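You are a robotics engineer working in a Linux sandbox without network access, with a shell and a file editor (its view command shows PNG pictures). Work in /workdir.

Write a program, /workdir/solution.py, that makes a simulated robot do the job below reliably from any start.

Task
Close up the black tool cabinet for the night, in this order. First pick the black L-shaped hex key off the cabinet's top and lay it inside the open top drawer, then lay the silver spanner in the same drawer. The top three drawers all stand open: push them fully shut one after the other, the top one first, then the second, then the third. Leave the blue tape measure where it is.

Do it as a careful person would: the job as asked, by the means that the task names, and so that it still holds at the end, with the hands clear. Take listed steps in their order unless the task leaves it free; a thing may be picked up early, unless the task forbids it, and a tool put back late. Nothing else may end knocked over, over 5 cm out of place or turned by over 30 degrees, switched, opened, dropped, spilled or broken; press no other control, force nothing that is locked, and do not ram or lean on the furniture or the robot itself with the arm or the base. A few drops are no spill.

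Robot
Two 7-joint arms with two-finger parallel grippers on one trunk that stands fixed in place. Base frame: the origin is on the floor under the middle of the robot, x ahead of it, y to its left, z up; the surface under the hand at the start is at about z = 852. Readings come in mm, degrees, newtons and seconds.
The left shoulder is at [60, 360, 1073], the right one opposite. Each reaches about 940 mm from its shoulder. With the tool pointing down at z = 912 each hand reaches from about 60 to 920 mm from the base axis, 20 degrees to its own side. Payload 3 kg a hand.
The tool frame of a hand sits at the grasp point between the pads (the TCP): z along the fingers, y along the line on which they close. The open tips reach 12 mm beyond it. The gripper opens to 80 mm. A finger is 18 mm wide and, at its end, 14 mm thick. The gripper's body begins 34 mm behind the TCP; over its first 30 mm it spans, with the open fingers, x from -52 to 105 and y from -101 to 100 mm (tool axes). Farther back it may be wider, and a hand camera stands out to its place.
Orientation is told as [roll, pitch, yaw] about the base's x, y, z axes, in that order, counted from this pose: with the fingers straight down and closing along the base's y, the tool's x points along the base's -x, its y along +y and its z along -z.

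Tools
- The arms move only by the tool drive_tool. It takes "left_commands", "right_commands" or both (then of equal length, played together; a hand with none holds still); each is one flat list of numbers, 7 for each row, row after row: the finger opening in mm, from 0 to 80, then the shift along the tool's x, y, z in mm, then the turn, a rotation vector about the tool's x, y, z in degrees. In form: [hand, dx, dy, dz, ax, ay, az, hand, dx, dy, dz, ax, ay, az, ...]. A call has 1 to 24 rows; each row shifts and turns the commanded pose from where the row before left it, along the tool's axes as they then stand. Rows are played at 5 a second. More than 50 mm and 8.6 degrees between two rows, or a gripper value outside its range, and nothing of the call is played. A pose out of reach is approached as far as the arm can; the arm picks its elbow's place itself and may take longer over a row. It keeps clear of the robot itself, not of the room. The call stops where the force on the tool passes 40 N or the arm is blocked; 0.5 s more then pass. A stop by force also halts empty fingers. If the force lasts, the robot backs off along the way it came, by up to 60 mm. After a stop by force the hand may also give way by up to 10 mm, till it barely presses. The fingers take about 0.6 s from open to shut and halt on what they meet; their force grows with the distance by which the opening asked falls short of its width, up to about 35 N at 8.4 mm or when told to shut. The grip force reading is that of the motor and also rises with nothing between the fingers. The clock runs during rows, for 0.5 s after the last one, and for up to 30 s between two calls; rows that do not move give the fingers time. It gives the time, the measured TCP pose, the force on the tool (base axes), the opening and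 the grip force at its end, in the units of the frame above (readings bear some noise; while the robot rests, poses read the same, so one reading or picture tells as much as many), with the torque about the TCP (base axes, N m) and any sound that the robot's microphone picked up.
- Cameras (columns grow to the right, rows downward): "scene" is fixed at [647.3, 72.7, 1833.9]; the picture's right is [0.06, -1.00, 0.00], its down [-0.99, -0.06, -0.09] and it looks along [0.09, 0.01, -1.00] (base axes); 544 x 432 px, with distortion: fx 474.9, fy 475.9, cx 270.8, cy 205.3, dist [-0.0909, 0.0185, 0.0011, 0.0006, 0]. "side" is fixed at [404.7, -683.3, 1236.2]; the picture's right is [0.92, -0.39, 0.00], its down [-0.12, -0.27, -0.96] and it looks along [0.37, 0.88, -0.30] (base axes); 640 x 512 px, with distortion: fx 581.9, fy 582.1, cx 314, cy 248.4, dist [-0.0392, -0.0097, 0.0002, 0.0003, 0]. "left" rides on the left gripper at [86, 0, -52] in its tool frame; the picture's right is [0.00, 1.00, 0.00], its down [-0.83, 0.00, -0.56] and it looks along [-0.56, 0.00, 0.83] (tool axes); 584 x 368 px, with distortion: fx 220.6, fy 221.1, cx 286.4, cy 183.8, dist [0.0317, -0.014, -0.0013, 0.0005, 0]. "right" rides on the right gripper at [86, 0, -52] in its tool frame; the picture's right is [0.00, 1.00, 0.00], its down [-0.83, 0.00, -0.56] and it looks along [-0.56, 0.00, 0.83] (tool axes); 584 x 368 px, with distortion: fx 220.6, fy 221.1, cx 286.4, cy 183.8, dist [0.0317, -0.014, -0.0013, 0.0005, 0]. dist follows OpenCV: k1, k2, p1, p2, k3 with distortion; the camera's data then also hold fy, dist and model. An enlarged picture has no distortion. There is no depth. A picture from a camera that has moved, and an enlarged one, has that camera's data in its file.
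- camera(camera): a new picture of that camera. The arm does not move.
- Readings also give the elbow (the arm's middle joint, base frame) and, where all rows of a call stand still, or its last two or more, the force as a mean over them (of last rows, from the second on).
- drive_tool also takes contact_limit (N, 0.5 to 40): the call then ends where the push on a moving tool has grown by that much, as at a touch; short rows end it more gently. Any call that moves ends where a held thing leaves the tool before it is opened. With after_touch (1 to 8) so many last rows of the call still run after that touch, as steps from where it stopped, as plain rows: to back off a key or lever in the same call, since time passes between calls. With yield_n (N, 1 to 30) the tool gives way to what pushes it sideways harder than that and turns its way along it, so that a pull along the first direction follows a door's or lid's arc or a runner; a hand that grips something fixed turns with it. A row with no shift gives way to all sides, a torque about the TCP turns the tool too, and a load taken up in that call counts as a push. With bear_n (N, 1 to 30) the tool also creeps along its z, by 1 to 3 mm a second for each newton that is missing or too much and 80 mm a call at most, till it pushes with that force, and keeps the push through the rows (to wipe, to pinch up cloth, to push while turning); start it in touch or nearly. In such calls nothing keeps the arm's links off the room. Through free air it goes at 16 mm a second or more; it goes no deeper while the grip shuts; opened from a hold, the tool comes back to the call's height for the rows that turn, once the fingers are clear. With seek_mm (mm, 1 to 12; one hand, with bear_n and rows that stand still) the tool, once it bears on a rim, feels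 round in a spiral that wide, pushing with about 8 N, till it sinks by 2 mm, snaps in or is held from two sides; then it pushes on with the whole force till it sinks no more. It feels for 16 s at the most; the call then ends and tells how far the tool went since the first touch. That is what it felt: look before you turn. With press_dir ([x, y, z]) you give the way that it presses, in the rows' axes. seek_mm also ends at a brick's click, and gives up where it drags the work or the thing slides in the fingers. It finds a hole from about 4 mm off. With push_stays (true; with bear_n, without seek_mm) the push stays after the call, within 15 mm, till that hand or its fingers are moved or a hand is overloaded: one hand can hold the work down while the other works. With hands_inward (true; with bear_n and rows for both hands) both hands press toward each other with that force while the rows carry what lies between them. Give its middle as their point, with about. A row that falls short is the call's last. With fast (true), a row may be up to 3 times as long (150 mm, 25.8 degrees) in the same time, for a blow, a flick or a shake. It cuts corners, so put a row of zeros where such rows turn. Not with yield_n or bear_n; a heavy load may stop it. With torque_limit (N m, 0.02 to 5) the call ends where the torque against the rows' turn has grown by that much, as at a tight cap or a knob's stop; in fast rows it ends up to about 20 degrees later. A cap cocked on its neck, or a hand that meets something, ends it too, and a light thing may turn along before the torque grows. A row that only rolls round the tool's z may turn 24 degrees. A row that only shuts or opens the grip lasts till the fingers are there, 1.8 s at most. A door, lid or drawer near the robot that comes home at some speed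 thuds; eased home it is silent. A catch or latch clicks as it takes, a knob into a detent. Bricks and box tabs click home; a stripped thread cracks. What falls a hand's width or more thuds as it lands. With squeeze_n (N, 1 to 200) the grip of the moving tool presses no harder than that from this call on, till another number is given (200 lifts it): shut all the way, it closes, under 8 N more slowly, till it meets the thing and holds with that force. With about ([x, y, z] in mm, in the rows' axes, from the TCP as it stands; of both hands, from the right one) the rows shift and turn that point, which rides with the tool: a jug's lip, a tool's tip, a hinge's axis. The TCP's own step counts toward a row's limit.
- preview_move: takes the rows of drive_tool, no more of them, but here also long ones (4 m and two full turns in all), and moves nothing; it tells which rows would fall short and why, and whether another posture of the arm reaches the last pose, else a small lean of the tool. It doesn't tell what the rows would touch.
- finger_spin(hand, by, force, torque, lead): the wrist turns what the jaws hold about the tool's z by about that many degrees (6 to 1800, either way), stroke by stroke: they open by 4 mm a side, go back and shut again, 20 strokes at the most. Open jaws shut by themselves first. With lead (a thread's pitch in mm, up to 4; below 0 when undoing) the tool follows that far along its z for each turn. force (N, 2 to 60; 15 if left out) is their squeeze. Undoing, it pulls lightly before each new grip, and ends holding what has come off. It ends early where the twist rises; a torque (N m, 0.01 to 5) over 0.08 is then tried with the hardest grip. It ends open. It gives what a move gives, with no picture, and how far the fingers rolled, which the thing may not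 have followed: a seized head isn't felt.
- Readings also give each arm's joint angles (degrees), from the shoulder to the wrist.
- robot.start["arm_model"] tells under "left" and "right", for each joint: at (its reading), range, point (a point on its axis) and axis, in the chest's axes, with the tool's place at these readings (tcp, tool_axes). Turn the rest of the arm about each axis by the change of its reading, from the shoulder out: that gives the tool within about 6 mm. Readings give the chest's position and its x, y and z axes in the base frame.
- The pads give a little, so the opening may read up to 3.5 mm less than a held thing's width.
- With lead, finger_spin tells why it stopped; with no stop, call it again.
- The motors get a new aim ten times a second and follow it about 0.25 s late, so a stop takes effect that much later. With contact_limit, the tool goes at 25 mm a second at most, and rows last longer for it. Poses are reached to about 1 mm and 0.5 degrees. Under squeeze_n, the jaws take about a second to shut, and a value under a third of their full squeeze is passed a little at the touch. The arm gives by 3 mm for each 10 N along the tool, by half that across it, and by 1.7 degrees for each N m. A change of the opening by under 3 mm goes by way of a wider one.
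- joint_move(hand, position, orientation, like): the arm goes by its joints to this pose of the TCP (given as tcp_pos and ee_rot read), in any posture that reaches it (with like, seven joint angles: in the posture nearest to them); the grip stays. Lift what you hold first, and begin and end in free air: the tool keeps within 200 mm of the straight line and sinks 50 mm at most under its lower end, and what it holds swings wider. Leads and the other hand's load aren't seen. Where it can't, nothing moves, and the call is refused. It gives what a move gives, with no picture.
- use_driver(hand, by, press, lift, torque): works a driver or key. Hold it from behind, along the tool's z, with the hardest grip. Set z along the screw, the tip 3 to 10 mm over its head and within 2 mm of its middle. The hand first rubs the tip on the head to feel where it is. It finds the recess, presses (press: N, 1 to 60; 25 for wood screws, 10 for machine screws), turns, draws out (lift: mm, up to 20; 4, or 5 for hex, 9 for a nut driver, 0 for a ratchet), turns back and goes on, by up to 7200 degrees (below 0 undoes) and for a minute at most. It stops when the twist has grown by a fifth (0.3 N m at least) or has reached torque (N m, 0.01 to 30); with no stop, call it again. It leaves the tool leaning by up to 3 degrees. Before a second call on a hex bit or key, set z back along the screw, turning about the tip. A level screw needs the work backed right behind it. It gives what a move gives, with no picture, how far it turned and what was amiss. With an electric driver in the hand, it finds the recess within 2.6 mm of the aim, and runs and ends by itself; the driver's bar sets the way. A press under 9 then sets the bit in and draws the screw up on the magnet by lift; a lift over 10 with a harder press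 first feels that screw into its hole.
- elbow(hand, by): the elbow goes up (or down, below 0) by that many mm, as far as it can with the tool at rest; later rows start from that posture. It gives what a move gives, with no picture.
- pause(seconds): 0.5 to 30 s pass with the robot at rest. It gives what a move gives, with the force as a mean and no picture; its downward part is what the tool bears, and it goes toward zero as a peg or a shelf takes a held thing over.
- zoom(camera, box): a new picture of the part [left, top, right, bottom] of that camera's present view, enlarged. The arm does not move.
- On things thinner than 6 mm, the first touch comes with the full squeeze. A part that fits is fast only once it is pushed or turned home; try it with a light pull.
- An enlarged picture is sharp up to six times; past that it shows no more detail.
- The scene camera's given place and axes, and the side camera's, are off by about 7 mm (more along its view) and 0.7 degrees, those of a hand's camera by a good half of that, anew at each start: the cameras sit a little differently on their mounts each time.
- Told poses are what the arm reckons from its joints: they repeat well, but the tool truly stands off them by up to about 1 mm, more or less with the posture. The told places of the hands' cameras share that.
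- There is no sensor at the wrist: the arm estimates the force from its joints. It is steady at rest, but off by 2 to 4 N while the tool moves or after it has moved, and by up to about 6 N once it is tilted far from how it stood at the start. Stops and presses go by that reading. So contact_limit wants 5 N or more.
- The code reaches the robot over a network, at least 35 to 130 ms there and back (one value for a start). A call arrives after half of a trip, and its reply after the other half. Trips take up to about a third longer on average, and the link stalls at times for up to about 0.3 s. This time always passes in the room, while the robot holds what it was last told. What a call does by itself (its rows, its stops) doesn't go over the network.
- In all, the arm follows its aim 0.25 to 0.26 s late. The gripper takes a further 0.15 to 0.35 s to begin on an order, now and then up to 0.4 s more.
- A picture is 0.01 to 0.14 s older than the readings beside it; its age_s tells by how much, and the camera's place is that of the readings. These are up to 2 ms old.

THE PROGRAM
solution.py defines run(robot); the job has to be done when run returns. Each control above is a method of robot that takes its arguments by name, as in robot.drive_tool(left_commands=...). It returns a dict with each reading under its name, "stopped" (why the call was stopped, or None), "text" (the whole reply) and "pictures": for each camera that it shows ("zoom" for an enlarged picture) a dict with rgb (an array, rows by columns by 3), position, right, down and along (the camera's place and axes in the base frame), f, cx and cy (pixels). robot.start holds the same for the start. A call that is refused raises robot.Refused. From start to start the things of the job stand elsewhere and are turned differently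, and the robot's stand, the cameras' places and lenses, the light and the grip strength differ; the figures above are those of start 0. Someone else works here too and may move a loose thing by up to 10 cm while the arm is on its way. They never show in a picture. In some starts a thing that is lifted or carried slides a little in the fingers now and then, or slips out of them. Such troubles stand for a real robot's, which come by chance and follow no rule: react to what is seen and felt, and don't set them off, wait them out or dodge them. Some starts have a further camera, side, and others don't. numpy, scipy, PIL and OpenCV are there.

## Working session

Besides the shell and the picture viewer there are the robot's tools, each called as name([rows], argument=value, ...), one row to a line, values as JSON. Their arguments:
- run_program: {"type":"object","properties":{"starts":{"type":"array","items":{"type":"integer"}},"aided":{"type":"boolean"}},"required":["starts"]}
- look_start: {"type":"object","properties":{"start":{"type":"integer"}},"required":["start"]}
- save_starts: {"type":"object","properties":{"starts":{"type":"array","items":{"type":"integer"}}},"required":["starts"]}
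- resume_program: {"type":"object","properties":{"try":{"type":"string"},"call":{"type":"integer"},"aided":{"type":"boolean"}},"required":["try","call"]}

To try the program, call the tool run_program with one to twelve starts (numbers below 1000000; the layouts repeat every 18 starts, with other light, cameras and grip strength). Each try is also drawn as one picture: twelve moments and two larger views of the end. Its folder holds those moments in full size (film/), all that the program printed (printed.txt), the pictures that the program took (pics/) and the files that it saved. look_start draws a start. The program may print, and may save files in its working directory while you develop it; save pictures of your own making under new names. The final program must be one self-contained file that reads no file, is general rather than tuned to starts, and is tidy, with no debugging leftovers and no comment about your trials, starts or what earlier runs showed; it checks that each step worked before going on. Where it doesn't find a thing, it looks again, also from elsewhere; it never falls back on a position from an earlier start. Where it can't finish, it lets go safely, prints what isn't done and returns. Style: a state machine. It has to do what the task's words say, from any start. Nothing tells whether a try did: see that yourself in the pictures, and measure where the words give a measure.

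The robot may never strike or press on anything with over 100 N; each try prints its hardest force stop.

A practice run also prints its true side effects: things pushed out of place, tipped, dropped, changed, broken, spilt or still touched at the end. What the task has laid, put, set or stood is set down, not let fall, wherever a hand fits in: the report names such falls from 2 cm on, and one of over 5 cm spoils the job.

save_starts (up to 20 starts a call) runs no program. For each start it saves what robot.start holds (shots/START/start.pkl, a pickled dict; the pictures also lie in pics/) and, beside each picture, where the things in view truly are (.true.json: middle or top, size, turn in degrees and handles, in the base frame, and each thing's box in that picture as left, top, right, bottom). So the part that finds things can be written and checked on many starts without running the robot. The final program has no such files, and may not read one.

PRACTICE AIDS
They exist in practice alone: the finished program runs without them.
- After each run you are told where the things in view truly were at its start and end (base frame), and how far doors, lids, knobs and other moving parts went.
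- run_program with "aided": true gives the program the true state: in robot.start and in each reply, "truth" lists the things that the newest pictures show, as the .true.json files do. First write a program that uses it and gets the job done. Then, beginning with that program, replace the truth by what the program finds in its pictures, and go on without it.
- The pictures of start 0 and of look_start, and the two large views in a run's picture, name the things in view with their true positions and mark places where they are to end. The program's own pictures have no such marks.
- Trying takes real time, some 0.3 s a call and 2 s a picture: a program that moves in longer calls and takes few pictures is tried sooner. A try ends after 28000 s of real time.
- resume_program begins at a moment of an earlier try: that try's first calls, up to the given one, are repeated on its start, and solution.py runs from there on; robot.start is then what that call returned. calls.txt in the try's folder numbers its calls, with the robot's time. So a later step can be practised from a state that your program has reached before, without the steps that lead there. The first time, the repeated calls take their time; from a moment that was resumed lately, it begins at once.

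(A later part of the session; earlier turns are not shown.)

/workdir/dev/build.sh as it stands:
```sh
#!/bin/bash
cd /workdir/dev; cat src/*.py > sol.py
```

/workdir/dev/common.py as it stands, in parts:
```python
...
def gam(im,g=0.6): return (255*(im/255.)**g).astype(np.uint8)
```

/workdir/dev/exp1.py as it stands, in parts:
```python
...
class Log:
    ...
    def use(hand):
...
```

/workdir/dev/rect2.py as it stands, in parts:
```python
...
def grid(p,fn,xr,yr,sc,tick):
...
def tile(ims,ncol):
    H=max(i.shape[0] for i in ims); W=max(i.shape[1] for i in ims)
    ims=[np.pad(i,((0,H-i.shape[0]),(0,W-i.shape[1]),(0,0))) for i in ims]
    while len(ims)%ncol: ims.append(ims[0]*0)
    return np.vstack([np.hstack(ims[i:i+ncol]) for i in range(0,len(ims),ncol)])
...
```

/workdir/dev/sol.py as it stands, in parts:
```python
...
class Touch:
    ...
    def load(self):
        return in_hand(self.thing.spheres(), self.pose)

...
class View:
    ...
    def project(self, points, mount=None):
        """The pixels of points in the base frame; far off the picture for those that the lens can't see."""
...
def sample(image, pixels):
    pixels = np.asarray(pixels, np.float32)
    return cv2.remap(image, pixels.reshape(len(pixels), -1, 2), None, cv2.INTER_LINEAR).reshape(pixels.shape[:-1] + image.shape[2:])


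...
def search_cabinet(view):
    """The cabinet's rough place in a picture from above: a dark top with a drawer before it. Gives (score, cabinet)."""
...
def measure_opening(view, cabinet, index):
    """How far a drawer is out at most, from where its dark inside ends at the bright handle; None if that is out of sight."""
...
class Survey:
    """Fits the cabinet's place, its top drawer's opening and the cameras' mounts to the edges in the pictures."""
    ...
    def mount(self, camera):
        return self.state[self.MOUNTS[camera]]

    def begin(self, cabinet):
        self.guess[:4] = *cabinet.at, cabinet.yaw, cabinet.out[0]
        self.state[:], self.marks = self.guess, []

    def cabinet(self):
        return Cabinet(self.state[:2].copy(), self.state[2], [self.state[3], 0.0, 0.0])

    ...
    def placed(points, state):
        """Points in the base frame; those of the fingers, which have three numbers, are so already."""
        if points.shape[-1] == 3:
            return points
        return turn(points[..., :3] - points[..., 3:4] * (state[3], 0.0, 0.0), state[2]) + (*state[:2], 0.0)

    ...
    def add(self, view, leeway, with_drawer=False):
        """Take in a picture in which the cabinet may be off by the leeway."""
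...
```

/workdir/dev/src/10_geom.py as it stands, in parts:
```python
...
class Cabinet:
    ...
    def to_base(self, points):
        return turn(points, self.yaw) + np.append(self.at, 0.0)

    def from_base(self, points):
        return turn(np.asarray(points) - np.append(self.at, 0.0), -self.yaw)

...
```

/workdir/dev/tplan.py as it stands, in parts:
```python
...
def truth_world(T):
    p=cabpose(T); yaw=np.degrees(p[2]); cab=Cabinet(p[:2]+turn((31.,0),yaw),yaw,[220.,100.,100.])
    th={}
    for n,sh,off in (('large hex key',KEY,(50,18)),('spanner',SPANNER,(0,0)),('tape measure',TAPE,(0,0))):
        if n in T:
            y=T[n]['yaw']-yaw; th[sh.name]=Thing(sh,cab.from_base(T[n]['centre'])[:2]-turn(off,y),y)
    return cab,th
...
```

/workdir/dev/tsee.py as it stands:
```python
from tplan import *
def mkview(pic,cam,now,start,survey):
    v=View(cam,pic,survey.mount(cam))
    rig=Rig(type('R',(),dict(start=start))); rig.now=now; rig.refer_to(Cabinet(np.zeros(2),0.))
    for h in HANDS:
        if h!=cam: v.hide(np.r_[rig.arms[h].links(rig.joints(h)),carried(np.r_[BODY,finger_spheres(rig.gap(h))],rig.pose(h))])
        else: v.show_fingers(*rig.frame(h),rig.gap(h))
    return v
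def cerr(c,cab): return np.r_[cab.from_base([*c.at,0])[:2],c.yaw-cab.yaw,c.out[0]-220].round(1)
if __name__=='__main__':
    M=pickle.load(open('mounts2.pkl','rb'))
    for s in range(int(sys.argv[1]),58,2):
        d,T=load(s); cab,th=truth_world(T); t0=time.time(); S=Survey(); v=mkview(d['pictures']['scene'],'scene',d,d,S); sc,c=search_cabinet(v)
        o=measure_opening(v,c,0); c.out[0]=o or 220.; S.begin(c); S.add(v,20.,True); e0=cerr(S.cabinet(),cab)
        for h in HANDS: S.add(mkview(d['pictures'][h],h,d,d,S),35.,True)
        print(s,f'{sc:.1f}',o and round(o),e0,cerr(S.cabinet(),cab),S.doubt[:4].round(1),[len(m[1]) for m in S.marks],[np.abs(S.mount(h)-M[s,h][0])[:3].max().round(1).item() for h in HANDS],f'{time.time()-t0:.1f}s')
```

```bash
cd /workdir/dev; cat tplan.py exp1.py rect2.py show.py; ./build.sh; (python3 tsee.py 0 > /tmp/o0.txt &  python3 tsee.py 1 > /tmp/o1.txt; wait); sort -n /tmp/o0.txt /tmp/o1.txt
```

```text
from common import *
import time, sol
from sol import *
def truth_world(T):
    p=cabpose(T); yaw=np.degrees(p[2]); cab=Cabinet(p[:2]+turn((31.,0),yaw),yaw,[220.,100.,100.])
    th={}
    for n,sh,off in (('large hex key',KEY,(50,18)),('spanner',SPANNER,(0,0)),('tape measure',TAPE,(0,0))):
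        if n in T:
            y=T[n]['yaw']-yaw; th[sh.name]=Thing(sh,cab.from_base(T[n]['centre'])[:2]-turn(off,y),y)
    return cab,th
def desc(g): return f"{'pick' if g.width else 'SLIDE'} {g.hand} pose {g.pose.round().tolist()} sw {g.swivel} open {g.opening} cost {g.cost:.0f} -> {g.way[-1].round().tolist()} n{len(g.way)}"
if __name__=='__main__':
  for s in map(int,sys.argv[1:]):
    d,T=load(s); cab,th=truth_world(T); arms={h:Arm(h,d,cab) for h in HANDS}
    for n in ('hex key','spanner'):
        t0=time.time()
        P=Planner(cab,arms,[t for k,t in th.items() if k!=n and not (n=='spanner' and k=='hex key')])
        g=P.picks(th[n]); t1=time.time()
        if not g: g=P.slides(th[n])
        print(s,n,f'{t1-t0:.1f}s {time.time()-t1:.1f}s',desc(g[0]) if g else None, arms[g[0].hand].posture(g[0].pose,g[0].swivel).round().astype(int).tolist() if g else '')
    for k in range(3):
        t0=time.time(); p=Planner(cab,arms,[]).pushes(k,'right'); cab.out[k]=0
        if not p: print('NO PUSH',k); continue
        p=p[0]; q=None; qs=[]
        for x in p.stations: q=arms[p.hand].posture(x,p.swivel,q); qs.append(q.round().astype(int).tolist())
        print('    push',k,f'{time.time()-t0:.1f}s',p.hand,p.swivel,p.b,p.yaw,p.pitches,round(p.cost),qs[0],qs[-1])

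# ======== aided experiment
import pickle
def truth_world(T):
    t=T['top tool cabinet drawer']; yaw=T['top tool cabinet drawer inside']['yaw']+90
    a=turn((1.,0),yaw)
    o=(np.array(t['handles'][0][:2])+a*t['now']+np.array(t['centre'][:2])+a*(t['now']-163)+np.array(T['top tool cabinet drawer inside']['top'][:2])+a*(t['now']-253))/3
    return Cabinet(o+32*a,yaw,[220.,100.,100.])
def truth_things(T,cab):
    th={}
    for n,sh,off in (('large hex key',KEY,(50,18)),('spanner',SPANNER,(0,0)),('tape measure',TAPE,(0,0))):
        if n in T:
            y=T[n]['yaw']-cab.yaw; th[sh.name]=Thing(sh,cab.from_base(T[n]['centre'])[:2]-turn(off,y),y,TOP_Z if T[n]['centre'][2]>930 else FLOOR_Z)
    return th
class Log:
    def __init__(s,robot): s.r=robot; s.start=robot.start; s.Refused=robot.Refused; s.T={}; s.pics=[]; s.tag=''; s.now=dict(robot.start); s.up(robot.start); s.n=0
    def up(s,r):
        for t in r.get('truth',[]): s.T[t['name']]=t
    def __getattr__(s,name):
        def f(**k):
            r=getattr(s.r,name)(**k); s.up(r); s.n+=1
            s.now.update({a:b for a,b in r.items() if a not in('pictures','truth')})
            for c,p in r.get('pictures',{}).items():
                s.pics.append(dict(tag=s.tag,cam=k.get('camera'),pic=p,now={a:b for a,b in s.now.items() if a not in('pictures','truth')},T=dict(s.T),seen=[t['name'] for t in r.get('truth',[])]))
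            h='left' if 'left_commands' in k else 'right'
            if name=='drive_tool':
                print(f"  #{s.n} {s.tag} t{r['t']} {h} n{len(k[h+'_commands'])//7} p{r[h+'_tcp_pos']} r{r[h+'_ee_rot']} F{r[h+'_wrist_force']} g{r[h+'_finger_gap']}/{r[h+'_gripper_force']} q{[round(x) for x in r[h+'_joint angles']]}",r['stopped'] or '',[l for l in r['text'].split('\n') if not l.startswith(('left','right','t:','chest'))] or '')
            if name=='preview_move' and 'every row' not in r['text']: print('  preview',r['text'])
            return r
        return f
def desc(g): return f"{'SLIDE' if g.slide else 'pick'} {g.hand} pose {g.pose.round().tolist()} off {g.offset:.0f} skew {g.skew} open {g.opening} cost {g.cost:.0f} -> {g.way[-1].round().tolist()} n{len(g.way)}"
def park_pose(hand,cab):
    arm=Reach(hand,cab); P=Planner(cab,[])
    for az in (50,40,30,20,10,0):
        p=cab.from_base(SHOULDER[hand]+turn((340.,0,130.),SIDE[hand]*az))
        pose=np.array([*p,SIDE[hand]*az-cab.yaw,0.])
        if P.room(hand,pose,80)>80: break
    return pose
def zoom_box(pic,pts):
    R=np.array([pic['right'],pic['down'],pic['along']]); Q=(pts-pic['position'])@R.T
    u=Q[:,0]/Q[:,2]*pic['f']+pic['cx']; v=Q[:,1]/Q[:,2]*pic['f']+pic['cy']; H,W=pic['rgb'].shape[:2]
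    return [int(max(0,u.min())),int(max(0,v.min())),int(min(W,u.max())),int(min(H,v.max()))]
def run(robot):
    L=Log(robot)
    try: go(L)
    finally: pickle.dump(L.pics,open('pics.pkl','wb'))
def go(L):
    rig=Rig(L); cab=rig.cabinet=truth_world(L.T)
    def travel(hand,end,others=()):
        P=Planner(cab,others); way=P.route(hand,rig.pose(hand),end,80.)
        rig.reaches(hand,way)
        return rig.move(hand,way)
    L.tag='park'
    for h in HANDS: travel(h,park_pose(h,cab))
    rig.rest(); L.tag='scene'
    sp=rig.call('camera',camera='scene')['pictures']['scene']
    def scene_zoom(a0,a1,b0,b1,z=TOP_Z): rig.call('zoom',camera='scene',box=zoom_box(sp,cab.to_base(np.array([[a,b,z] for a in(a0,a1) for b in (b0,b1)],float))))
    for b0,b1 in((-360,30),(-30,360)): L.tag='topzoom'; scene_zoom(-20,400,b0,b1)
    surveyed=set(); active=[None]
    def use(hand):
        if active[0] not in (None,hand): L.tag='park'; travel(active[0],park_pose(active[0],cab),truth_things(L.T,cab).values())
        active[0]=hand
        if hand in surveyed: return
        surveyed.add(hand); arm=Reach(hand,cab); L.tag='survey'
        b=min(np.arange(-160.,161,40),key=lambda b:abs(arm.stretch(np.array([-60,b,1130.,0,0]))-520)+.2*abs(b))
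        for yaw in (80,0,-80):
            pose=arm.unwound(np.array([-60,b,1130.,yaw*SIDE[hand],0.]))
            if not arm.allows(pose): print('survey not allowed',pose)
            travel(hand,pose); rig.rest(); rig.call('camera',camera=hand)
    for name in ('hex key','spanner'):
        for attempt in range(5):
            th=truth_things(L.T,cab); t=th[name]; others=[x for k,x in th.items() if k!=name]
            P=Planner(cab,others); gs=P.picks(t,count=1) or P.slides(t,count=1)
            if not gs: print('NO PLAN',name); return
            g=gs[0]; h=g.hand; print(name,t.at.round(),t.yaw,desc(g)); use(h)
            L.tag='hover'; rig.grip(h,80); travel(h,g.hover,th.values()); rig.trim(h,g.hover); rig.call('camera',camera=h)
            t2=truth_things(L.T,cab)[name]
            if np.linalg.norm(t2.at-t.at)>3: print('MOVED',t.at,t2.at); continue
            rig.reaches(h,[g.above,g.pose,*g.way])
            L.tag='above'; rig.grip(h,g.opening); rig.move(h,[g.above],step=12.); rig.trim(h,g.above); rig.call('camera',camera=h)
            L.tag='down'
            st=rig.move(h,[shifted(g.pose,z=4.)],step=4.,contact_limit=8.)
            st=rig.move(h,[shifted(g.pose,z=-5.)],step=.7,contact_limit=5.)
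            rig.rest(); p=rig.pose(h); print('touch dz',(p-g.pose).round(1),rig.force(h).round(1))
            rig.move(h,[shifted(p,z=1.)]); rig.rest(); print('after up',(rig.pose(h)-g.pose).round(1),rig.force(h).round(1))
            L.tag='close'; rig.grip(h,0); rig.rest(); print('closed',rig.gap(h),rig.force(h).round(1)); rig.call('camera',camera=h)
            if g.slide:
                L.tag='slide'; dz=rig.pose(h)[2]-g.pose[2]
                st=rig.move(h,[shifted(w,z=dz) for w in g.way],step=8.,turn_step=3.)
                rig.rest(); rig.call('camera',camera=h); rig.grip(h,g.width+16); e=shifted(g.way[-1],z=HOVER_UP)
                rig.move(h,[e,backed(e,HOVER_BACK)],step=12.); rig.grip(h,80); rig.rest(); L.tag='slid'; rig.call('camera',camera=h)
                t2=truth_things(L.T,cab)[name]; ex=g.thing.moved(g.pose[:2],g.way[-1][:2]-g.pose[:2],g.way[-1][3]-g.pose[3]); print('slid to',t2.at.round(),t2.yaw,'expected',ex.at.round(),ex.yaw)
                continue
            L.tag='carry'
            st=rig.move(h,g.way[:1],step=6.) or rig.move(h,g.way[1:-1],step=18.,turn_step=5.)
            if st: rig.rest(); rig.call('camera',camera=h); rig.call('camera',camera='scene'); print('carry stop',st); return
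            rig.trim(h,g.way[-2]); L.tag='held'; rig.call('camera',camera=h); print('held',L.T.get({'hex key':'large hex key'}.get(name,name)))
            L.tag='lay'; st=rig.move(h,[shifted(g.way[-1],z=6.)],step=5.,contact_limit=8.)
            if not st: st=rig.move(h,[shifted(g.way[-1],z=-5.)],step=.7,contact_limit=5.)
            rig.rest(); print('lay dz',(rig.pose(h)-g.way[-1]).round(1),rig.force(h).round(1))
            rig.move(h,[shifted(rig.pose(h),z=1.)]); rig.grip(h,g.width+20); rig.move(h,[g.way[-2]],step=10.); rig.grip(h,80); rig.rest()
            L.tag='laid'; rig.call('camera',camera=h)
            break
    L.tag='park'; travel(active[0],park_pose(active[0],cab)); rig.rest(); L.tag='drawerzoom'; scene_zoom(-280,30,-340,340,FLOOR_Z+40)
    for k in range(3):
        P=Planner(cab,[]); z=HANDLE_Z-LIP/2-k*DRAWER_STEP+2; best=[]
        for h in HANDS:
            arm=P.arms[h]
            for b in np.arange(-160.,161,40):
                s=np.array([-cab.out[k]-HANDLE-15-35,b,z,0,-45.]); e=np.array([-HANDLE-15,b,z,0,-45.])
                if arm.allows(s) and arm.allows(e): best.append((max(abs(arm.stretch(s)-520),abs(arm.stretch(e)-520))+.3*abs(b)+abs(arm.twist(s))+(30 if h!=active[0] else 0),h,s,e))
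        _,h,s,e=min(best,key=lambda x:x[0]); print('push',k,h,s,e); use(h)
        L.tag='topush'; rig.grip(h,0)
        p=rig.pose(h)
        if p[2]>PANEL_Z+60: travel(h,shifted(s,z=TRAVEL_Z-s[2]))
        else: rig.move(h,[np.array([s[0],*p[1:]])],step=20.)
        rig.reaches(h,[s,e]); rig.move(h,[s],step=20.); rig.trim(h,s); rig.call('camera',camera=h)
        L.tag='push'
        for a in [*np.arange(s[0]+45,e[0]-20,60),e[0]-20,e[0]-10,e[0]-4,e[0],e[0]+3,e[0]+6]:
            st=rig.move(h,[np.array([a,*e[1:]])],step=4. if a<e[0]-15 else 1.,contact_limit=20.)
            print('   a',round(rig.pose(h)[0]-e[0],1),rig.force(h).round(1))
            if st: break
        rig.rest(); print('   end a',round(rig.pose(h)[0]-e[0],1),rig.force(h).round(1))
        rig.move(h,[shifted(rig.pose(h),a=-60.)],step=10.); cab.out[k]=0.; rig.rest(); L.tag='shut'; rig.call('camera',camera=h); rig.call('camera',camera='scene')
        print([ (t['name'][:5],t['now']) for t in L.T.values() if 'now' in t])
    p=rig.pose(h); L.tag='park'; rig.move(h,[shifted(p,a=-40.),shifted(p,a=-40.,z=TRAVEL_Z-p[2])]); travel(h,park_pose(h,cab)); rig.rest(); L.tag='end'; rig.call('camera',camera='scene')
from common import *
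def grid(p,fn,xr,yr,sc,tick):
    X,Y=np.meshgrid(np.arange(xr[0],xr[1],1/sc),np.arange(yr[1],yr[0],-1/sc))
    uv=proj(p,fn(X,Y)).astype(np.float32)
    im=gam(cv2.remap(p['rgb'],uv[...,0],uv[...,1],cv2.INTER_CUBIC),.5)[:,:,::-1].copy(); o=im.copy()
    for x in range(-(-xr[0]//tick)*tick,xr[1],tick):
        c=int((x-xr[0])*sc); cv2.line(o,(c,0),(c,9999),(0,255,255),1); cv2.putText(im,str(x),(c+1,12),0,.35,(0,255,255))
    for y in range(-(-yr[0]//tick)*tick,yr[1],tick):
        c=int((yr[1]-y)*sc); cv2.line(o,(0,c),(9999,c),(0,255,255),1); cv2.putText(im,str(y),(1,c-1),0,.35,(0,255,255))
    return cv2.addWeighted(im,.85,o,.15,0)
def tile(ims,ncol):
    H=max(i.shape[0] for i in ims); W=max(i.shape[1] for i in ims)
    ims=[np.pad(i,((0,H-i.shape[0]),(0,W-i.shape[1]),(0,0))) for i in ims]
    while len(ims)%ncol: ims.append(ims[0]*0)
    return np.vstack([np.hstack(ims[i:i+ncol]) for i in range(0,len(ims),ncol)])
if __name__=='__main__':
    L=lambda n: pickle.load(open(f'../runs/002_start3/{n}.pkl','rb'))
    ims=[]
    for n in ['g0','g90']:
        p,st=L(n); t=st['left_tcp_pos']
        ims.append(grid(p,lambda X,Y:np.stack([t[0]-X,X*0+t[1],t[2]+Y],-1),(-140,260),(-40,340),2,20))
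    p,_=L('front')
    for b in (295,340):
        ims.append(grid(p,lambda X,Y:np.stack([748-X,X*0+b,Y],-1),(-70,250),(790,1000),2.5,20))
    cv2.imwrite('m1.png',tile(ims,2))
from common import *
out=sys.argv[1]; ncol=int(sys.argv[2]); ims=[]
for f in sys.argv[3:]:
    im=gam(cv2.imread(f)); cv2.putText(im,f.split('/')[-1][:-4],(5,20),0,.6,(0,255,255),1); ims.append(im)
H=max(i.shape[0] for i in ims); W=max(i.shape[1] for i in ims)
ims=[np.pad(i,((0,H-i.shape[0]),(0,W-i.shape[1]),(0,0))) for i in ims]
while len(ims)%ncol: ims.append(ims[0]*0)
cv2.imwrite(out,np.vstack([np.hstack(ims[i:i+ncol]) for i in range(0,len(ims),ncol)]))
0 4.2 228 [18.2 -2.9 -0.2  9.9] [ 5.2 -1.7 -0.1  6.1] [2.4 1.8 0.1 1.9] [34, 25, 31, 23, 27] [0.2, 0.2] 1.8s
1 4.3 207 [-8.6  7.5 -0.9 -7.2] [-1.3 -0.  -0.2 -0.6] [2.2 0.9 0.2 2.1] [29, 26, 24, 26, 35] [0.3, 0.3] 1.8s
2 5.0 223 [-0.8 -5.8 -0.1  9.5] [ 4.  -1.3 -0.1  4.1] [2.6 1.1 0.2 2.1] [50, 26, 32, 20, 42] [0.2, 0.4] 1.6s
3 5.9 237 [  7.1 -14.1   0.3  11.1] [ 8.9 -0.5  0.1 10.1] [2.  1.6 0.2 1.7] [58, 26, 2, 26, 30] [0.3, 0.2] 1.6s
4 3.6 241 [14.9  1.   0.5 17.8] [-2.5 -1.3  0.1 27.1] [3.9 1.4 0.2 3.6] [27, 24, 26, 36] [0.2, 0.3] 1.8s
5 4.8 230 [-2.1  2.6 -0.8  2. ] [-2.7 -2.2 -0.2 -1.4] [2.5 1.8 0.2 2.1] [37, 20, 10, 25, 28] [0.3, 0.3] 1.6s
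6 5.6 216 [ 4.1 -3.5 -0.5  2.6] [ 1.8  0.8 -0.1  1.8] [2.1 1.6 0.2 1.5] [51, 20, 33, 19, 19] [0.2, 0.6] 1.6s
7 5.0 229 [-0.2 -7.   0.1  1.5] [ 0.2 -1.6  0.1  0.7] [2.2 1.7 0.2 1.8] [44, 23, 19, 22, 31] [0.4, 0.2] 1.5s
8 5.4 231 [ 6.6 -0.8 -0.2 10.5] [ 2.6 -2.6 -0.1  3.4] [2.7 1.7 0.2 2.1] [53, 26, 29, 24, 22] [0.2, 0.3] 1.7s
9 6.1 228 [ 1.4  3.9 -0.4  1.9] [ 1.  -1.1 -0.   1.6] [1.9 1.3 0.2 1.5] [49, 26, 2, 26, 44] [0.4, 0.3] 1.7s
10 5.7 218 [ 5.1 13.7  0.7  2. ] [-0.  -0.7  0.1  0.2] [2.  1.4 0.2 1.7] [46, 26, 18, 23, 44] [0.2, 0.2] 1.7s
11 3.7 220 [ 0.4 -2.9  0.3 -5. ] [-4.6 -1.   0.1 -2.8] [2.3 0.9 0.2 1.8] [26, 25, 27, 26, 36] [0.3, 0.4] 1.6s
12 4.2 213 [-13.6  -7.4   0.1 -12.1] [-3.7 -0.5  0.  -2.6] [2.6 1.2 0.2 2.2] [36, 23, 14, 20, 43] [0.4, 0.2] 1.8s
13 5.1 227 [21.5 -2.1  0.1 17.7] [ 4.1 -0.6 -0.   4.5] [3.  1.5 0.3 2.4] [44, 26, 24, 25, 9] [0.2, 0.5] 1.9s
14 4.3 208 [-14.   -7.7   0.8 -11.6] [-7.6  0.   0.3 -5.2] [3.9 1.3 0.2 3.2] [34, 25, 26, 39] [0.2, 0.4] 1.8s
15 4.1 228 [15.  -4.1  0.  10.4] [ 1.7 -0.9 -0.1  2.1] [3.5 1.9 0.2 3. ] [29, 26, 9, 17, 31] [0.3, 0.2] 1.6s
16 5.1 225 [ 8.7  5.2  0.6 10.5] [ 4.1 -2.2 -0.   4.3] [2.3 0.9 0.1 2. ] [46, 26, 45, 26, 36] [0.3, 0.4] 1.6s
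17 5.0 227 [-1.2  4.8  0.   2.5] [ 1.7 -1.9  0.1  2. ] [2.2 1.6 0.2 1.4] [51, 25, 19, 24, 31] [0.6, 0.2] 1.7s
18 5.4 230 [ 6.2 -3.2 -0.3  9.4] [ 0.6  1.7 -0.   1. ] [2.4 1.7 0.1 1.5] [58, 21, 33, 24, 30] [0.2, 0.3] 1.7s
19 4.4 208 [ -9.8 -13.3  -0.2  -7.8] [-6.2 -0.3  0.  -4.5] [2.2 1.  0.1 1.9] [34, 26, 48, 26, 43] [0.3, 0.5] 1.7s
20 4.7 234 [-12.8  15.1   0.1   7.3] [ 0.5 -1.1 -0.1  2.2] [2.3 1.5 0.3 1.7] [47, 24, 20, 17, 19] [0.3, 0.2] 1.7s
21 5.7 229 [7.1 3.1 0.  9.6] [0.  0.2 0.3 2.1] [2.7 1.1 0.2 2.1] [48, 26, 24, 22, 25] [0.5, 0.3] 1.7s
22 5.1 230 [ 4.3 -3.3 -0.   9.6] [ 6.9 -1.7  0.2  8. ] [2.6 1.  0.2 1.8] [43, 26, 18, 26, 31] [0.2, 0.4] 1.7s
23 4.3 231 [-0.2 -2.6  0.3  5.6] [-2.9 -1.9  0.  -1.8] [2.2 1.9 0.2 2. ] [36, 21, 12, 22, 28] [0.5, 0.2] 1.7s
24 3.6 229 [16.  -3.8  0.1  9.4] [ 1.3 -0.4 -0.2  1.9] [1.7 1.7 0.2 2. ] [28, 26, 37, 21, 21] [0.2, 0.3] 1.8s
25 5.0 232 [11.2  0.   0.3  2.8] [2.6 2.  0.2 2.6] [2.2 1.6 0.2 1.5] [43, 18, 24, 25, 33] [0.1, 0.1] 1.7s
26 5.3 224 [ 9.3 -4.1  0.3 10.1] [ 2.7 -2.7  0.1  3. ] [2.6 1.6 0.2 1.8] [58, 20, 30, 23, 23] [0.2, 0.4] 1.9s
27 5.5 229 [20.6 -2.3  0.3 10.2] [ 1.  -1.6  0.1  3. ] [2.6 1.4 0.2 2. ] [47, 25, 31, 23, 28] [0.3, 0.3] 1.7s
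28 4.9 226 [-0.1 -6.3 -0.7  8.3] [-11.3 -18.8  -0.7   6.1] [4.1 1.5 0.3 1.8] [42, 25, 8, 20, 16] [0.5, 0.5] 1.9s
29 3.5 215 [-1.6 -9.7  0.3 -4.4] [ 2.3 -1.9  0.1  3.1] [2.4 0.9 0.1 2.1] [25, 25, 35, 26, 38] [0.2, 0.3] 1.7s
30 5.3 226 [16.  -5.7 -0.3  4.4] [ 2.1 -2.6 -0.3  2. ] [4.2 1.9 0.3 3.4] [38, 26, 19, 27] [0.3, 0.4] 1.8s
31 5.1 227 [  5.9 -11.3  -0.5   9.9] [ 2.8 -0.5 -0.2  3.9] [2.3 1.2 0.2 1.9] [48, 23, 27, 26, 22] [0.3, 0.2] 1.8s
32 5.0 222 [-3.8 -0.9  0.8  2.1] [ 1.6 -2.7 -0.   2.5] [2.5 1.2 0.2 1.9] [48, 26, 1, 26, 38] [8.2, 0.3] 1.7s
33 4.9 216 [ 3.6  7.   0.1 -4.2] [-2.2 -0.7 -0.  -2.9] [4.9 2.1 0.2 4.7] [40, 25, 21, 31] [0.2, 0.2] 1.8s
34 4.1 211 [-4.1  2.3 -0.5  2.1] [-0.2 -1.4  0.   1. ] [1.8 0.9 0.1 1.5] [38, 24, 42, 26, 40] [0.1, 0.4] 1.8s
35 5.3 221 [ 5.6 -9.4 -0.3 -0.8] [-3.5 -4.8  0.  -2.3] [2.  1.5 0.2 1.3] [43, 25, 22, 22, 32] [0.5, 0.3] 1.8s
36 5.2 222 [-6.3  0.7 -0.2 -6.2] [-0.3 -0.4 -0.   0.1] [2.2 1.6 0.2 1.5] [48, 26, 30, 23, 25] [0.2, 0.3] 1.7s
37 4.6 236 [12.5 -5.6  0.7 11.6] [ 8.5 -2.1 -0.   8.3] [2.3 1.1 0.2 1.9] [36, 26, 32, 26, 33] [0.2, 0.3] 1.9s
38 4.2 222 [-11.4  10.2   0.5  -0.3] [-2.4 -0.2  0.2 -0.7] [2.4 1.2 0.2 1.9] [34, 25, 17, 23, 40] [0.3, 0.3] 1.9s
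39 5.0 228 [13.6 -1.6  0.6  1.5] [ 1.6 -2.9  0.  -0.2] [2.6 1.7 0.2 2.2] [38, 26, 2, 26, 41] [0.3, 0.6] 1.8s
40 4.8 211 [11.2  0.7 -1.1  2.8] [ 0.5 -0.3 -0.1  1.6] [1.9 0.9 0.1 1.7] [39, 26, 32, 26, 35] [0.2, 0.3] 1.8s
41 5.9 230 [-5.2 -5.6 -0.3  1.6] [-0.1 -1.3 -0.   1.3] [2.3 1.8 0.2 1.6] [45, 21, 6, 21, 27] [0.3, 0.2] 1.8s
42 3.7 221 [ 7.4 -5.1  0.1  2.6] [-1.2  1.   0.  -0.2] [3.4 2.3 0.2 3. ] [31, 25, 31, 20, 16] [0.3, 0.3] 1.9s
43 4.5 212 [-11.8   6.9   0.6  -0.4] [-0.2 -0.7  0.1  0.3] [2.4 1.8 0.2 1.8] [40, 24, 22, 24, 31] [0.2, 0.3] 1.8s
44 4.6 233 [18.8 -3.5  0.2 10. ] [2.8 2.3 0.1 3.3] [3.6 2.4 0.2 3.2] [32, 25, 20, 20, 27] [0.3, 0.5] 2.0s
45 5.2 221 [ 1.3 -2.5 -0.2 -1.1] [-3.2 -1.5 -0.2 -1.4] [2.  1.2 0.3 1.4] [45, 25, 12, 25, 32] [0.4, 0.3] 1.7s
46 4.8 224 [19.7 -2.1 -0.  10.3] [ 6.7 -3.  -0.2  7.1] [2.  1.3 0.2 1.7] [42, 26, 17, 25, 27] [0.2, 0.7] 1.8s
47 3.4 233 [ 14.  -12.    0.4  10.3] [ 2.3 -1.2 -0.1  3. ] [2.6 1.4 0.2 2.2] [24, 23, 10, 26, 44] [0.1, 0.2] 1.9s
48 4.5 229 [15.7 -9.9  0.2  4.5] [ 0.9 -2.7 -0.3  2.5] [2.  1.1 0.2 1.6] [40, 26, 36, 17, 19] [0.8, 0.7] 1.7s
49 5.3 218 [-8.3 -4.  -0.3  1.3] [ 0.6 -0.9 -0.1  1.2] [1.6 0.8 0.2 1.4] [46, 23, 27, 22, 35] [0.4, 0.2] 1.8s
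50 5.7 235 [-1.7 -6.1  0.1  8.2] [ 3.2 -1.5  0.2  5.5] [1.9 0.9 0.2 1.6] [43, 26, 22, 26, 36] [0.2, 0.3] 1.8s
51 4.3 226 [ 15.8 -10.4   0.4   3.9] [ 2.5 -0.7  0.1  2.6] [2.2 1.  0.2 1.7] [40, 26, 33, 18, 32] [0.2, 0.1] 1.7s
52 5.4 222 [-5.8 -4.1  0.  -0.7] [-1.9 -0.9  0.2 -0.7] [1.8 1.1 0.2 1.4] [46, 25, 16, 26, 36] [0.2, 0.2] 1.9s
53 4.6 229 [  5.3 -16.4  -0.5  -0.1] [-2.5 -4.2 -0.1 -1.8] [3.4 2.1 0.2 2.7] [38, 21, 21, 24, 31] [0.5, 0.3] 1.7s
54 5.0 227 [12.2 -7.6  0.5  8.1] [ 6.  -3.7  0.1  5.4] [2.  1.8 0.2 1.7] [40, 26, 32, 24, 37] [0.4, 0.3] 1.8s
55 5.1 228 [ 9.5  3.7 -0.9  8.2] [ 0.7 -2.9 -0.5  1.4] [3.8 1.7 0.3 2.9] [38, 26, 3, 25, 34] [8.0, 0.5] 1.7s
56 4.0 232 [15.9 -8.8 -0.6 11.9] [ 8.1 -4.1 -0.3  6.9] [2.9 1.5 0.2 2.6] [34, 24, 9, 22, 45] [6.9, 1.0] 1.6s
57 5.6 214 [3.2 0.7 0.1 1.8] [-1.1 -0.4  0.1 -0.3] [2.1 1.1 0.2 1.7] [46, 26, 24, 23, 43] [0.2, 0.2] 1.8s
```

View /workdir/start0/pics/000_scene.png

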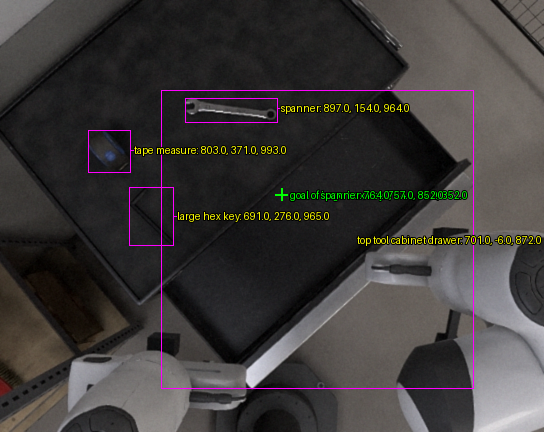

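```bash
cd /workdir/dev; cat > tdbg.py <<'E'
from tsee import *
from rect2 import tile
ims=[]
for s in map(int,sys.argv[1:]):
    d,T=load(s); cab,th=truth_world(T); S=Survey(); p=d['pictures']['scene']; v=mkview(p,'scene',d,d,S); sc,c=search_cabinet(v)
    o=measure_opening(v,c,0); c.out[0]=o or 220.; S.begin(c); S.add(v,20.,True)
    k=2; im=cv2.resize(gam(p['rgb'],.5)[:,:,::-1],None,fx=k,fy=k,interpolation=cv2.INTER_CUBIC)
    for view,pts,nrm,tg,sp in S.marks:
        uv=view.project(S.placed(pts,S.state)); r=tg-(uv*nrm).sum(1); q=uv+nrm*r[:,None]
        for a,b in zip(uv,q):
            cv2.circle(im,tuple(np.round((a+.5)*k-.5).astype(int)),1,(0,0,255),-1); cv2.circle(im,tuple(np.round((b+.5)*k-.5).astype(int)),1,(0,255,0),-1)
    print(s,cerr(c,cab),cerr(S.cabinet(),cab),S.mount('scene').round(1),cab.from_base(v.position).round())
    ims.append(im)
cv2.imwrite('m1.png',tile(ims,2))
E
python3 tdbg.py 3 8
```

```text
3 [ 13. -12.   0.  17.] [  7.1 -14.1   0.3  11.1] [ 0.   0.1  2.7 -0.2 -0.   0. ] [-112. -214. 1936.]
8 [ 8.8  1.5  0.  11. ] [ 6.6 -0.8 -0.2 10.5] [ 0.  -0.2 -5.5  0.  -0.1  0. ] [-121. -147. 1837.]
```

View /workdir/dev/m1.png

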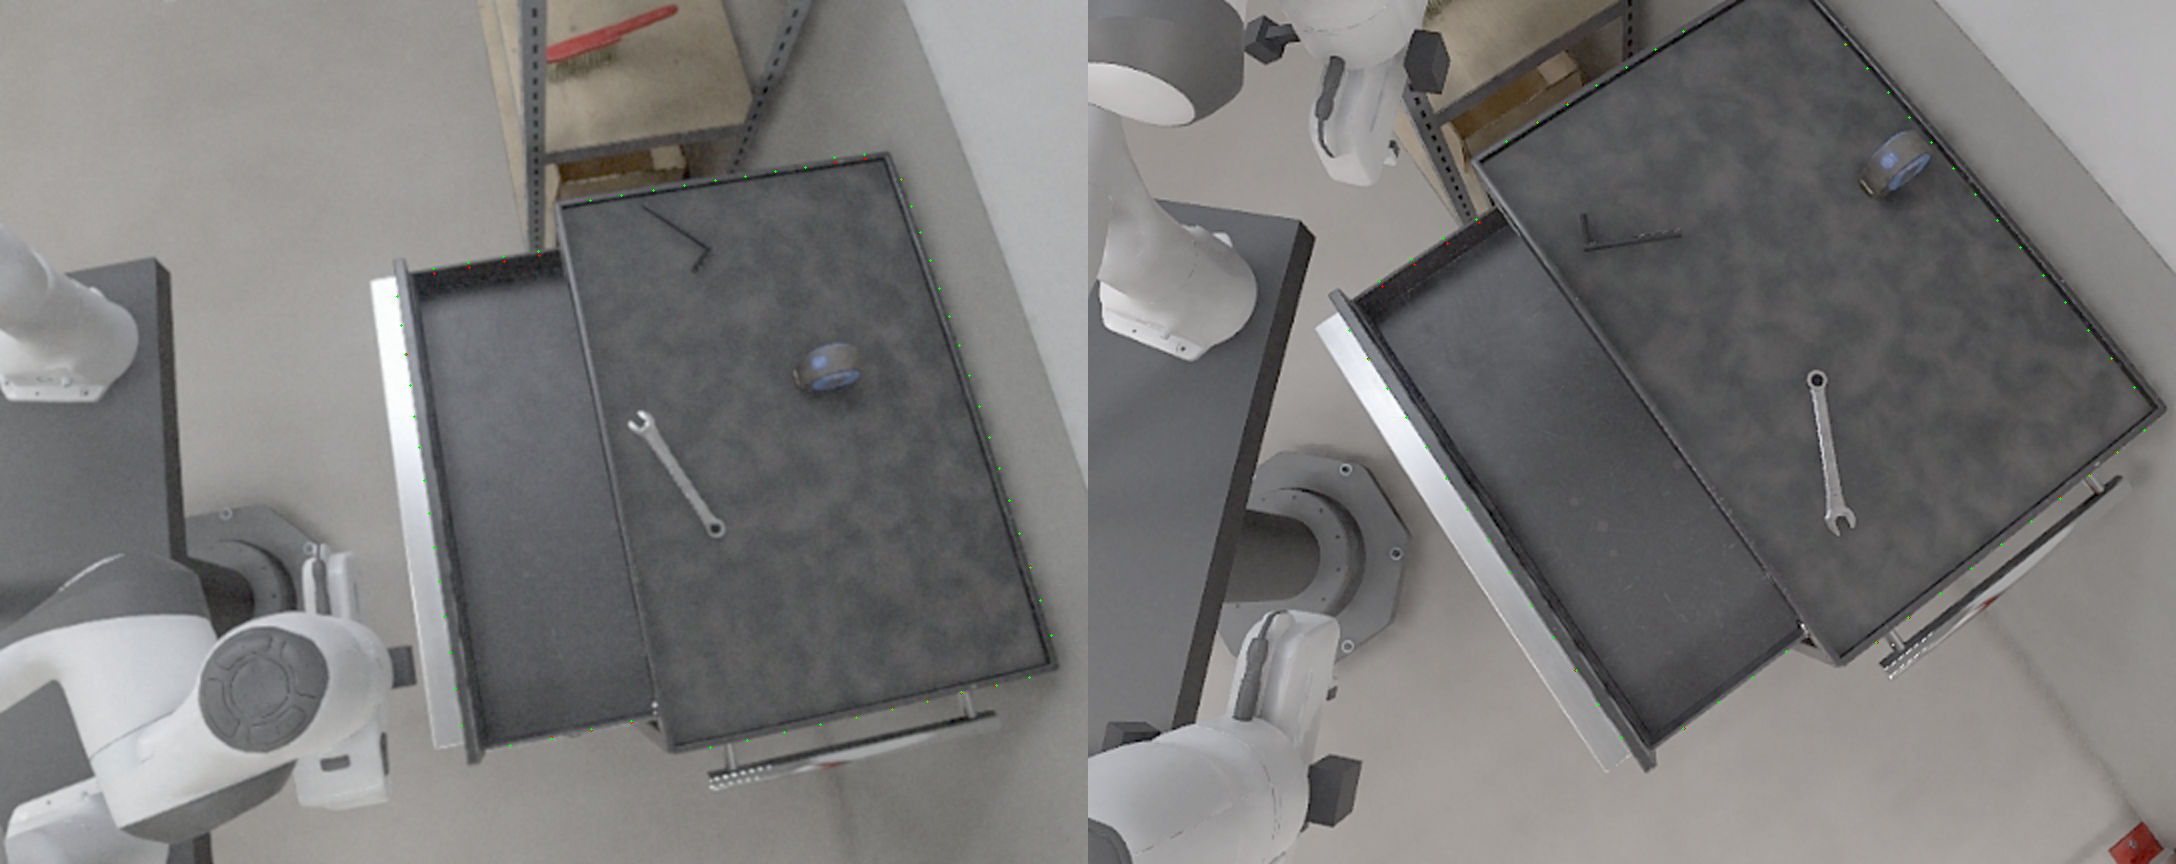

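```bash
cd /workdir/dev; cat > tdbg2.py <<'E'
from tsee import *
import matplotlib; matplotlib.use('Agg'); import matplotlib.pyplot as plt
ss=list(map(int,sys.argv[1:])); fig,ax=plt.subplots(len(ss),3,figsize=(18,2.4*len(ss)))
for r,s in enumerate(ss):
    d,T=load(s); cab,th=truth_world(T); S=Survey(); p=d['pictures']['scene']; v=mkview(p,'scene',d,d,S)
    for c,(a0,a1,z) in enumerate(((-275,-175,927),(-30,40,968),(420,490,966))):
        A=np.arange(a0,a1,.5); B=np.arange(-250,251,4.)
        px=v.project(cab.to_base(np.stack(np.broadcast_arrays(A[:,None],B,z*1.),-1)))
        g=np.ma.median(np.ma.array(sample(v.grey,px),mask=sample(v.free,px)<.99),axis=1)
        ax[r,c].plot(A,np.sqrt(g)); ax[r,c].grid(); ax[r,c].set_title(f'{s} eye {cab.from_base(v.position).round()} f{p["f"]:.0f}',fontsize=9)
plt.tight_layout(); plt.savefig('m1.png',dpi=80)
E
python3 tdbg2.py 3 8 9 10 12 13 2>&1 | tail -3
```

```text
    import matplotlib; matplotlib.use('Agg'); import matplotlib.pyplot as plt
    ^^^^^^^^^^^^^^^^^
ModuleNotFoundError: No module named 'matplotlib'
```

```bash
cd /workdir/dev; cat > plot.py <<'E'
import numpy as np,cv2
def plot(x,y,title='',W=560,H=190,tick=10):
    im=np.full((H,W,3),255,np.uint8); y=np.ma.filled(y,np.nan); lo,hi=np.nanmin(y),np.nanmax(y)+1e-6
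    X=lambda v:((np.asarray(v)-x[0])/(x[-1]-x[0])*(W-1))
    for t in range(int(-(-x[0]//tick)*tick),int(x[-1])+1,tick):
        c=int(X(t)); cv2.line(im,(c,0),(c,H),(220,220,220),1); cv2.putText(im,str(t),(c+1,H-3),0,.33,(0,0,0))
    ok=~np.isnan(y); P=np.c_[X(x)[ok],(H-16)-(y[ok]-lo)/(hi-lo)*(H-32)].round().astype(np.int32)
    cv2.polylines(im,[P],False,(200,0,0),1,cv2.LINE_AA); cv2.putText(im,f'{title} [{lo:.1f},{hi:.1f}]',(2,11),0,.4,(0,0,200)); cv2.rectangle(im,(0,0),(W-1,H-1),(0,0,0))
    return im
E
cat > tdbg2.py <<'E'
from tsee import *
from plot import plot
from rect2 import tile
ss=list(map(int,sys.argv[1:])); ims=[]
for r,s in enumerate(ss):
    d,T=load(s); cab,th=truth_world(T); S=Survey(); p=d['pictures']['scene']; v=mkview(p,'scene',d,d,S)
    for c,(a0,a1,z) in enumerate(((-275,-175,927),(-30,40,968),(420,490,966))):
        A=np.arange(a0,a1,.5); B=np.arange(-250,251,4.)
        px=v.project(cab.to_base(np.stack(np.broadcast_arrays(A[:,None],B,z*1.),-1)))
        g=np.ma.median(np.ma.array(sample(v.grey,px),mask=sample(v.free,px)<.99),axis=1)
        ims.append(plot(A,np.sqrt(g),f'{s} eye {cab.from_base(v.position).round()} f{p["f"]:.0f}'))
cv2.imwrite('m1.png',tile(ims,3))
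E
python3 tdbg2.py 3 8 9 10 12 13 2>&1 | tail -3
```

```text
(no output)
```

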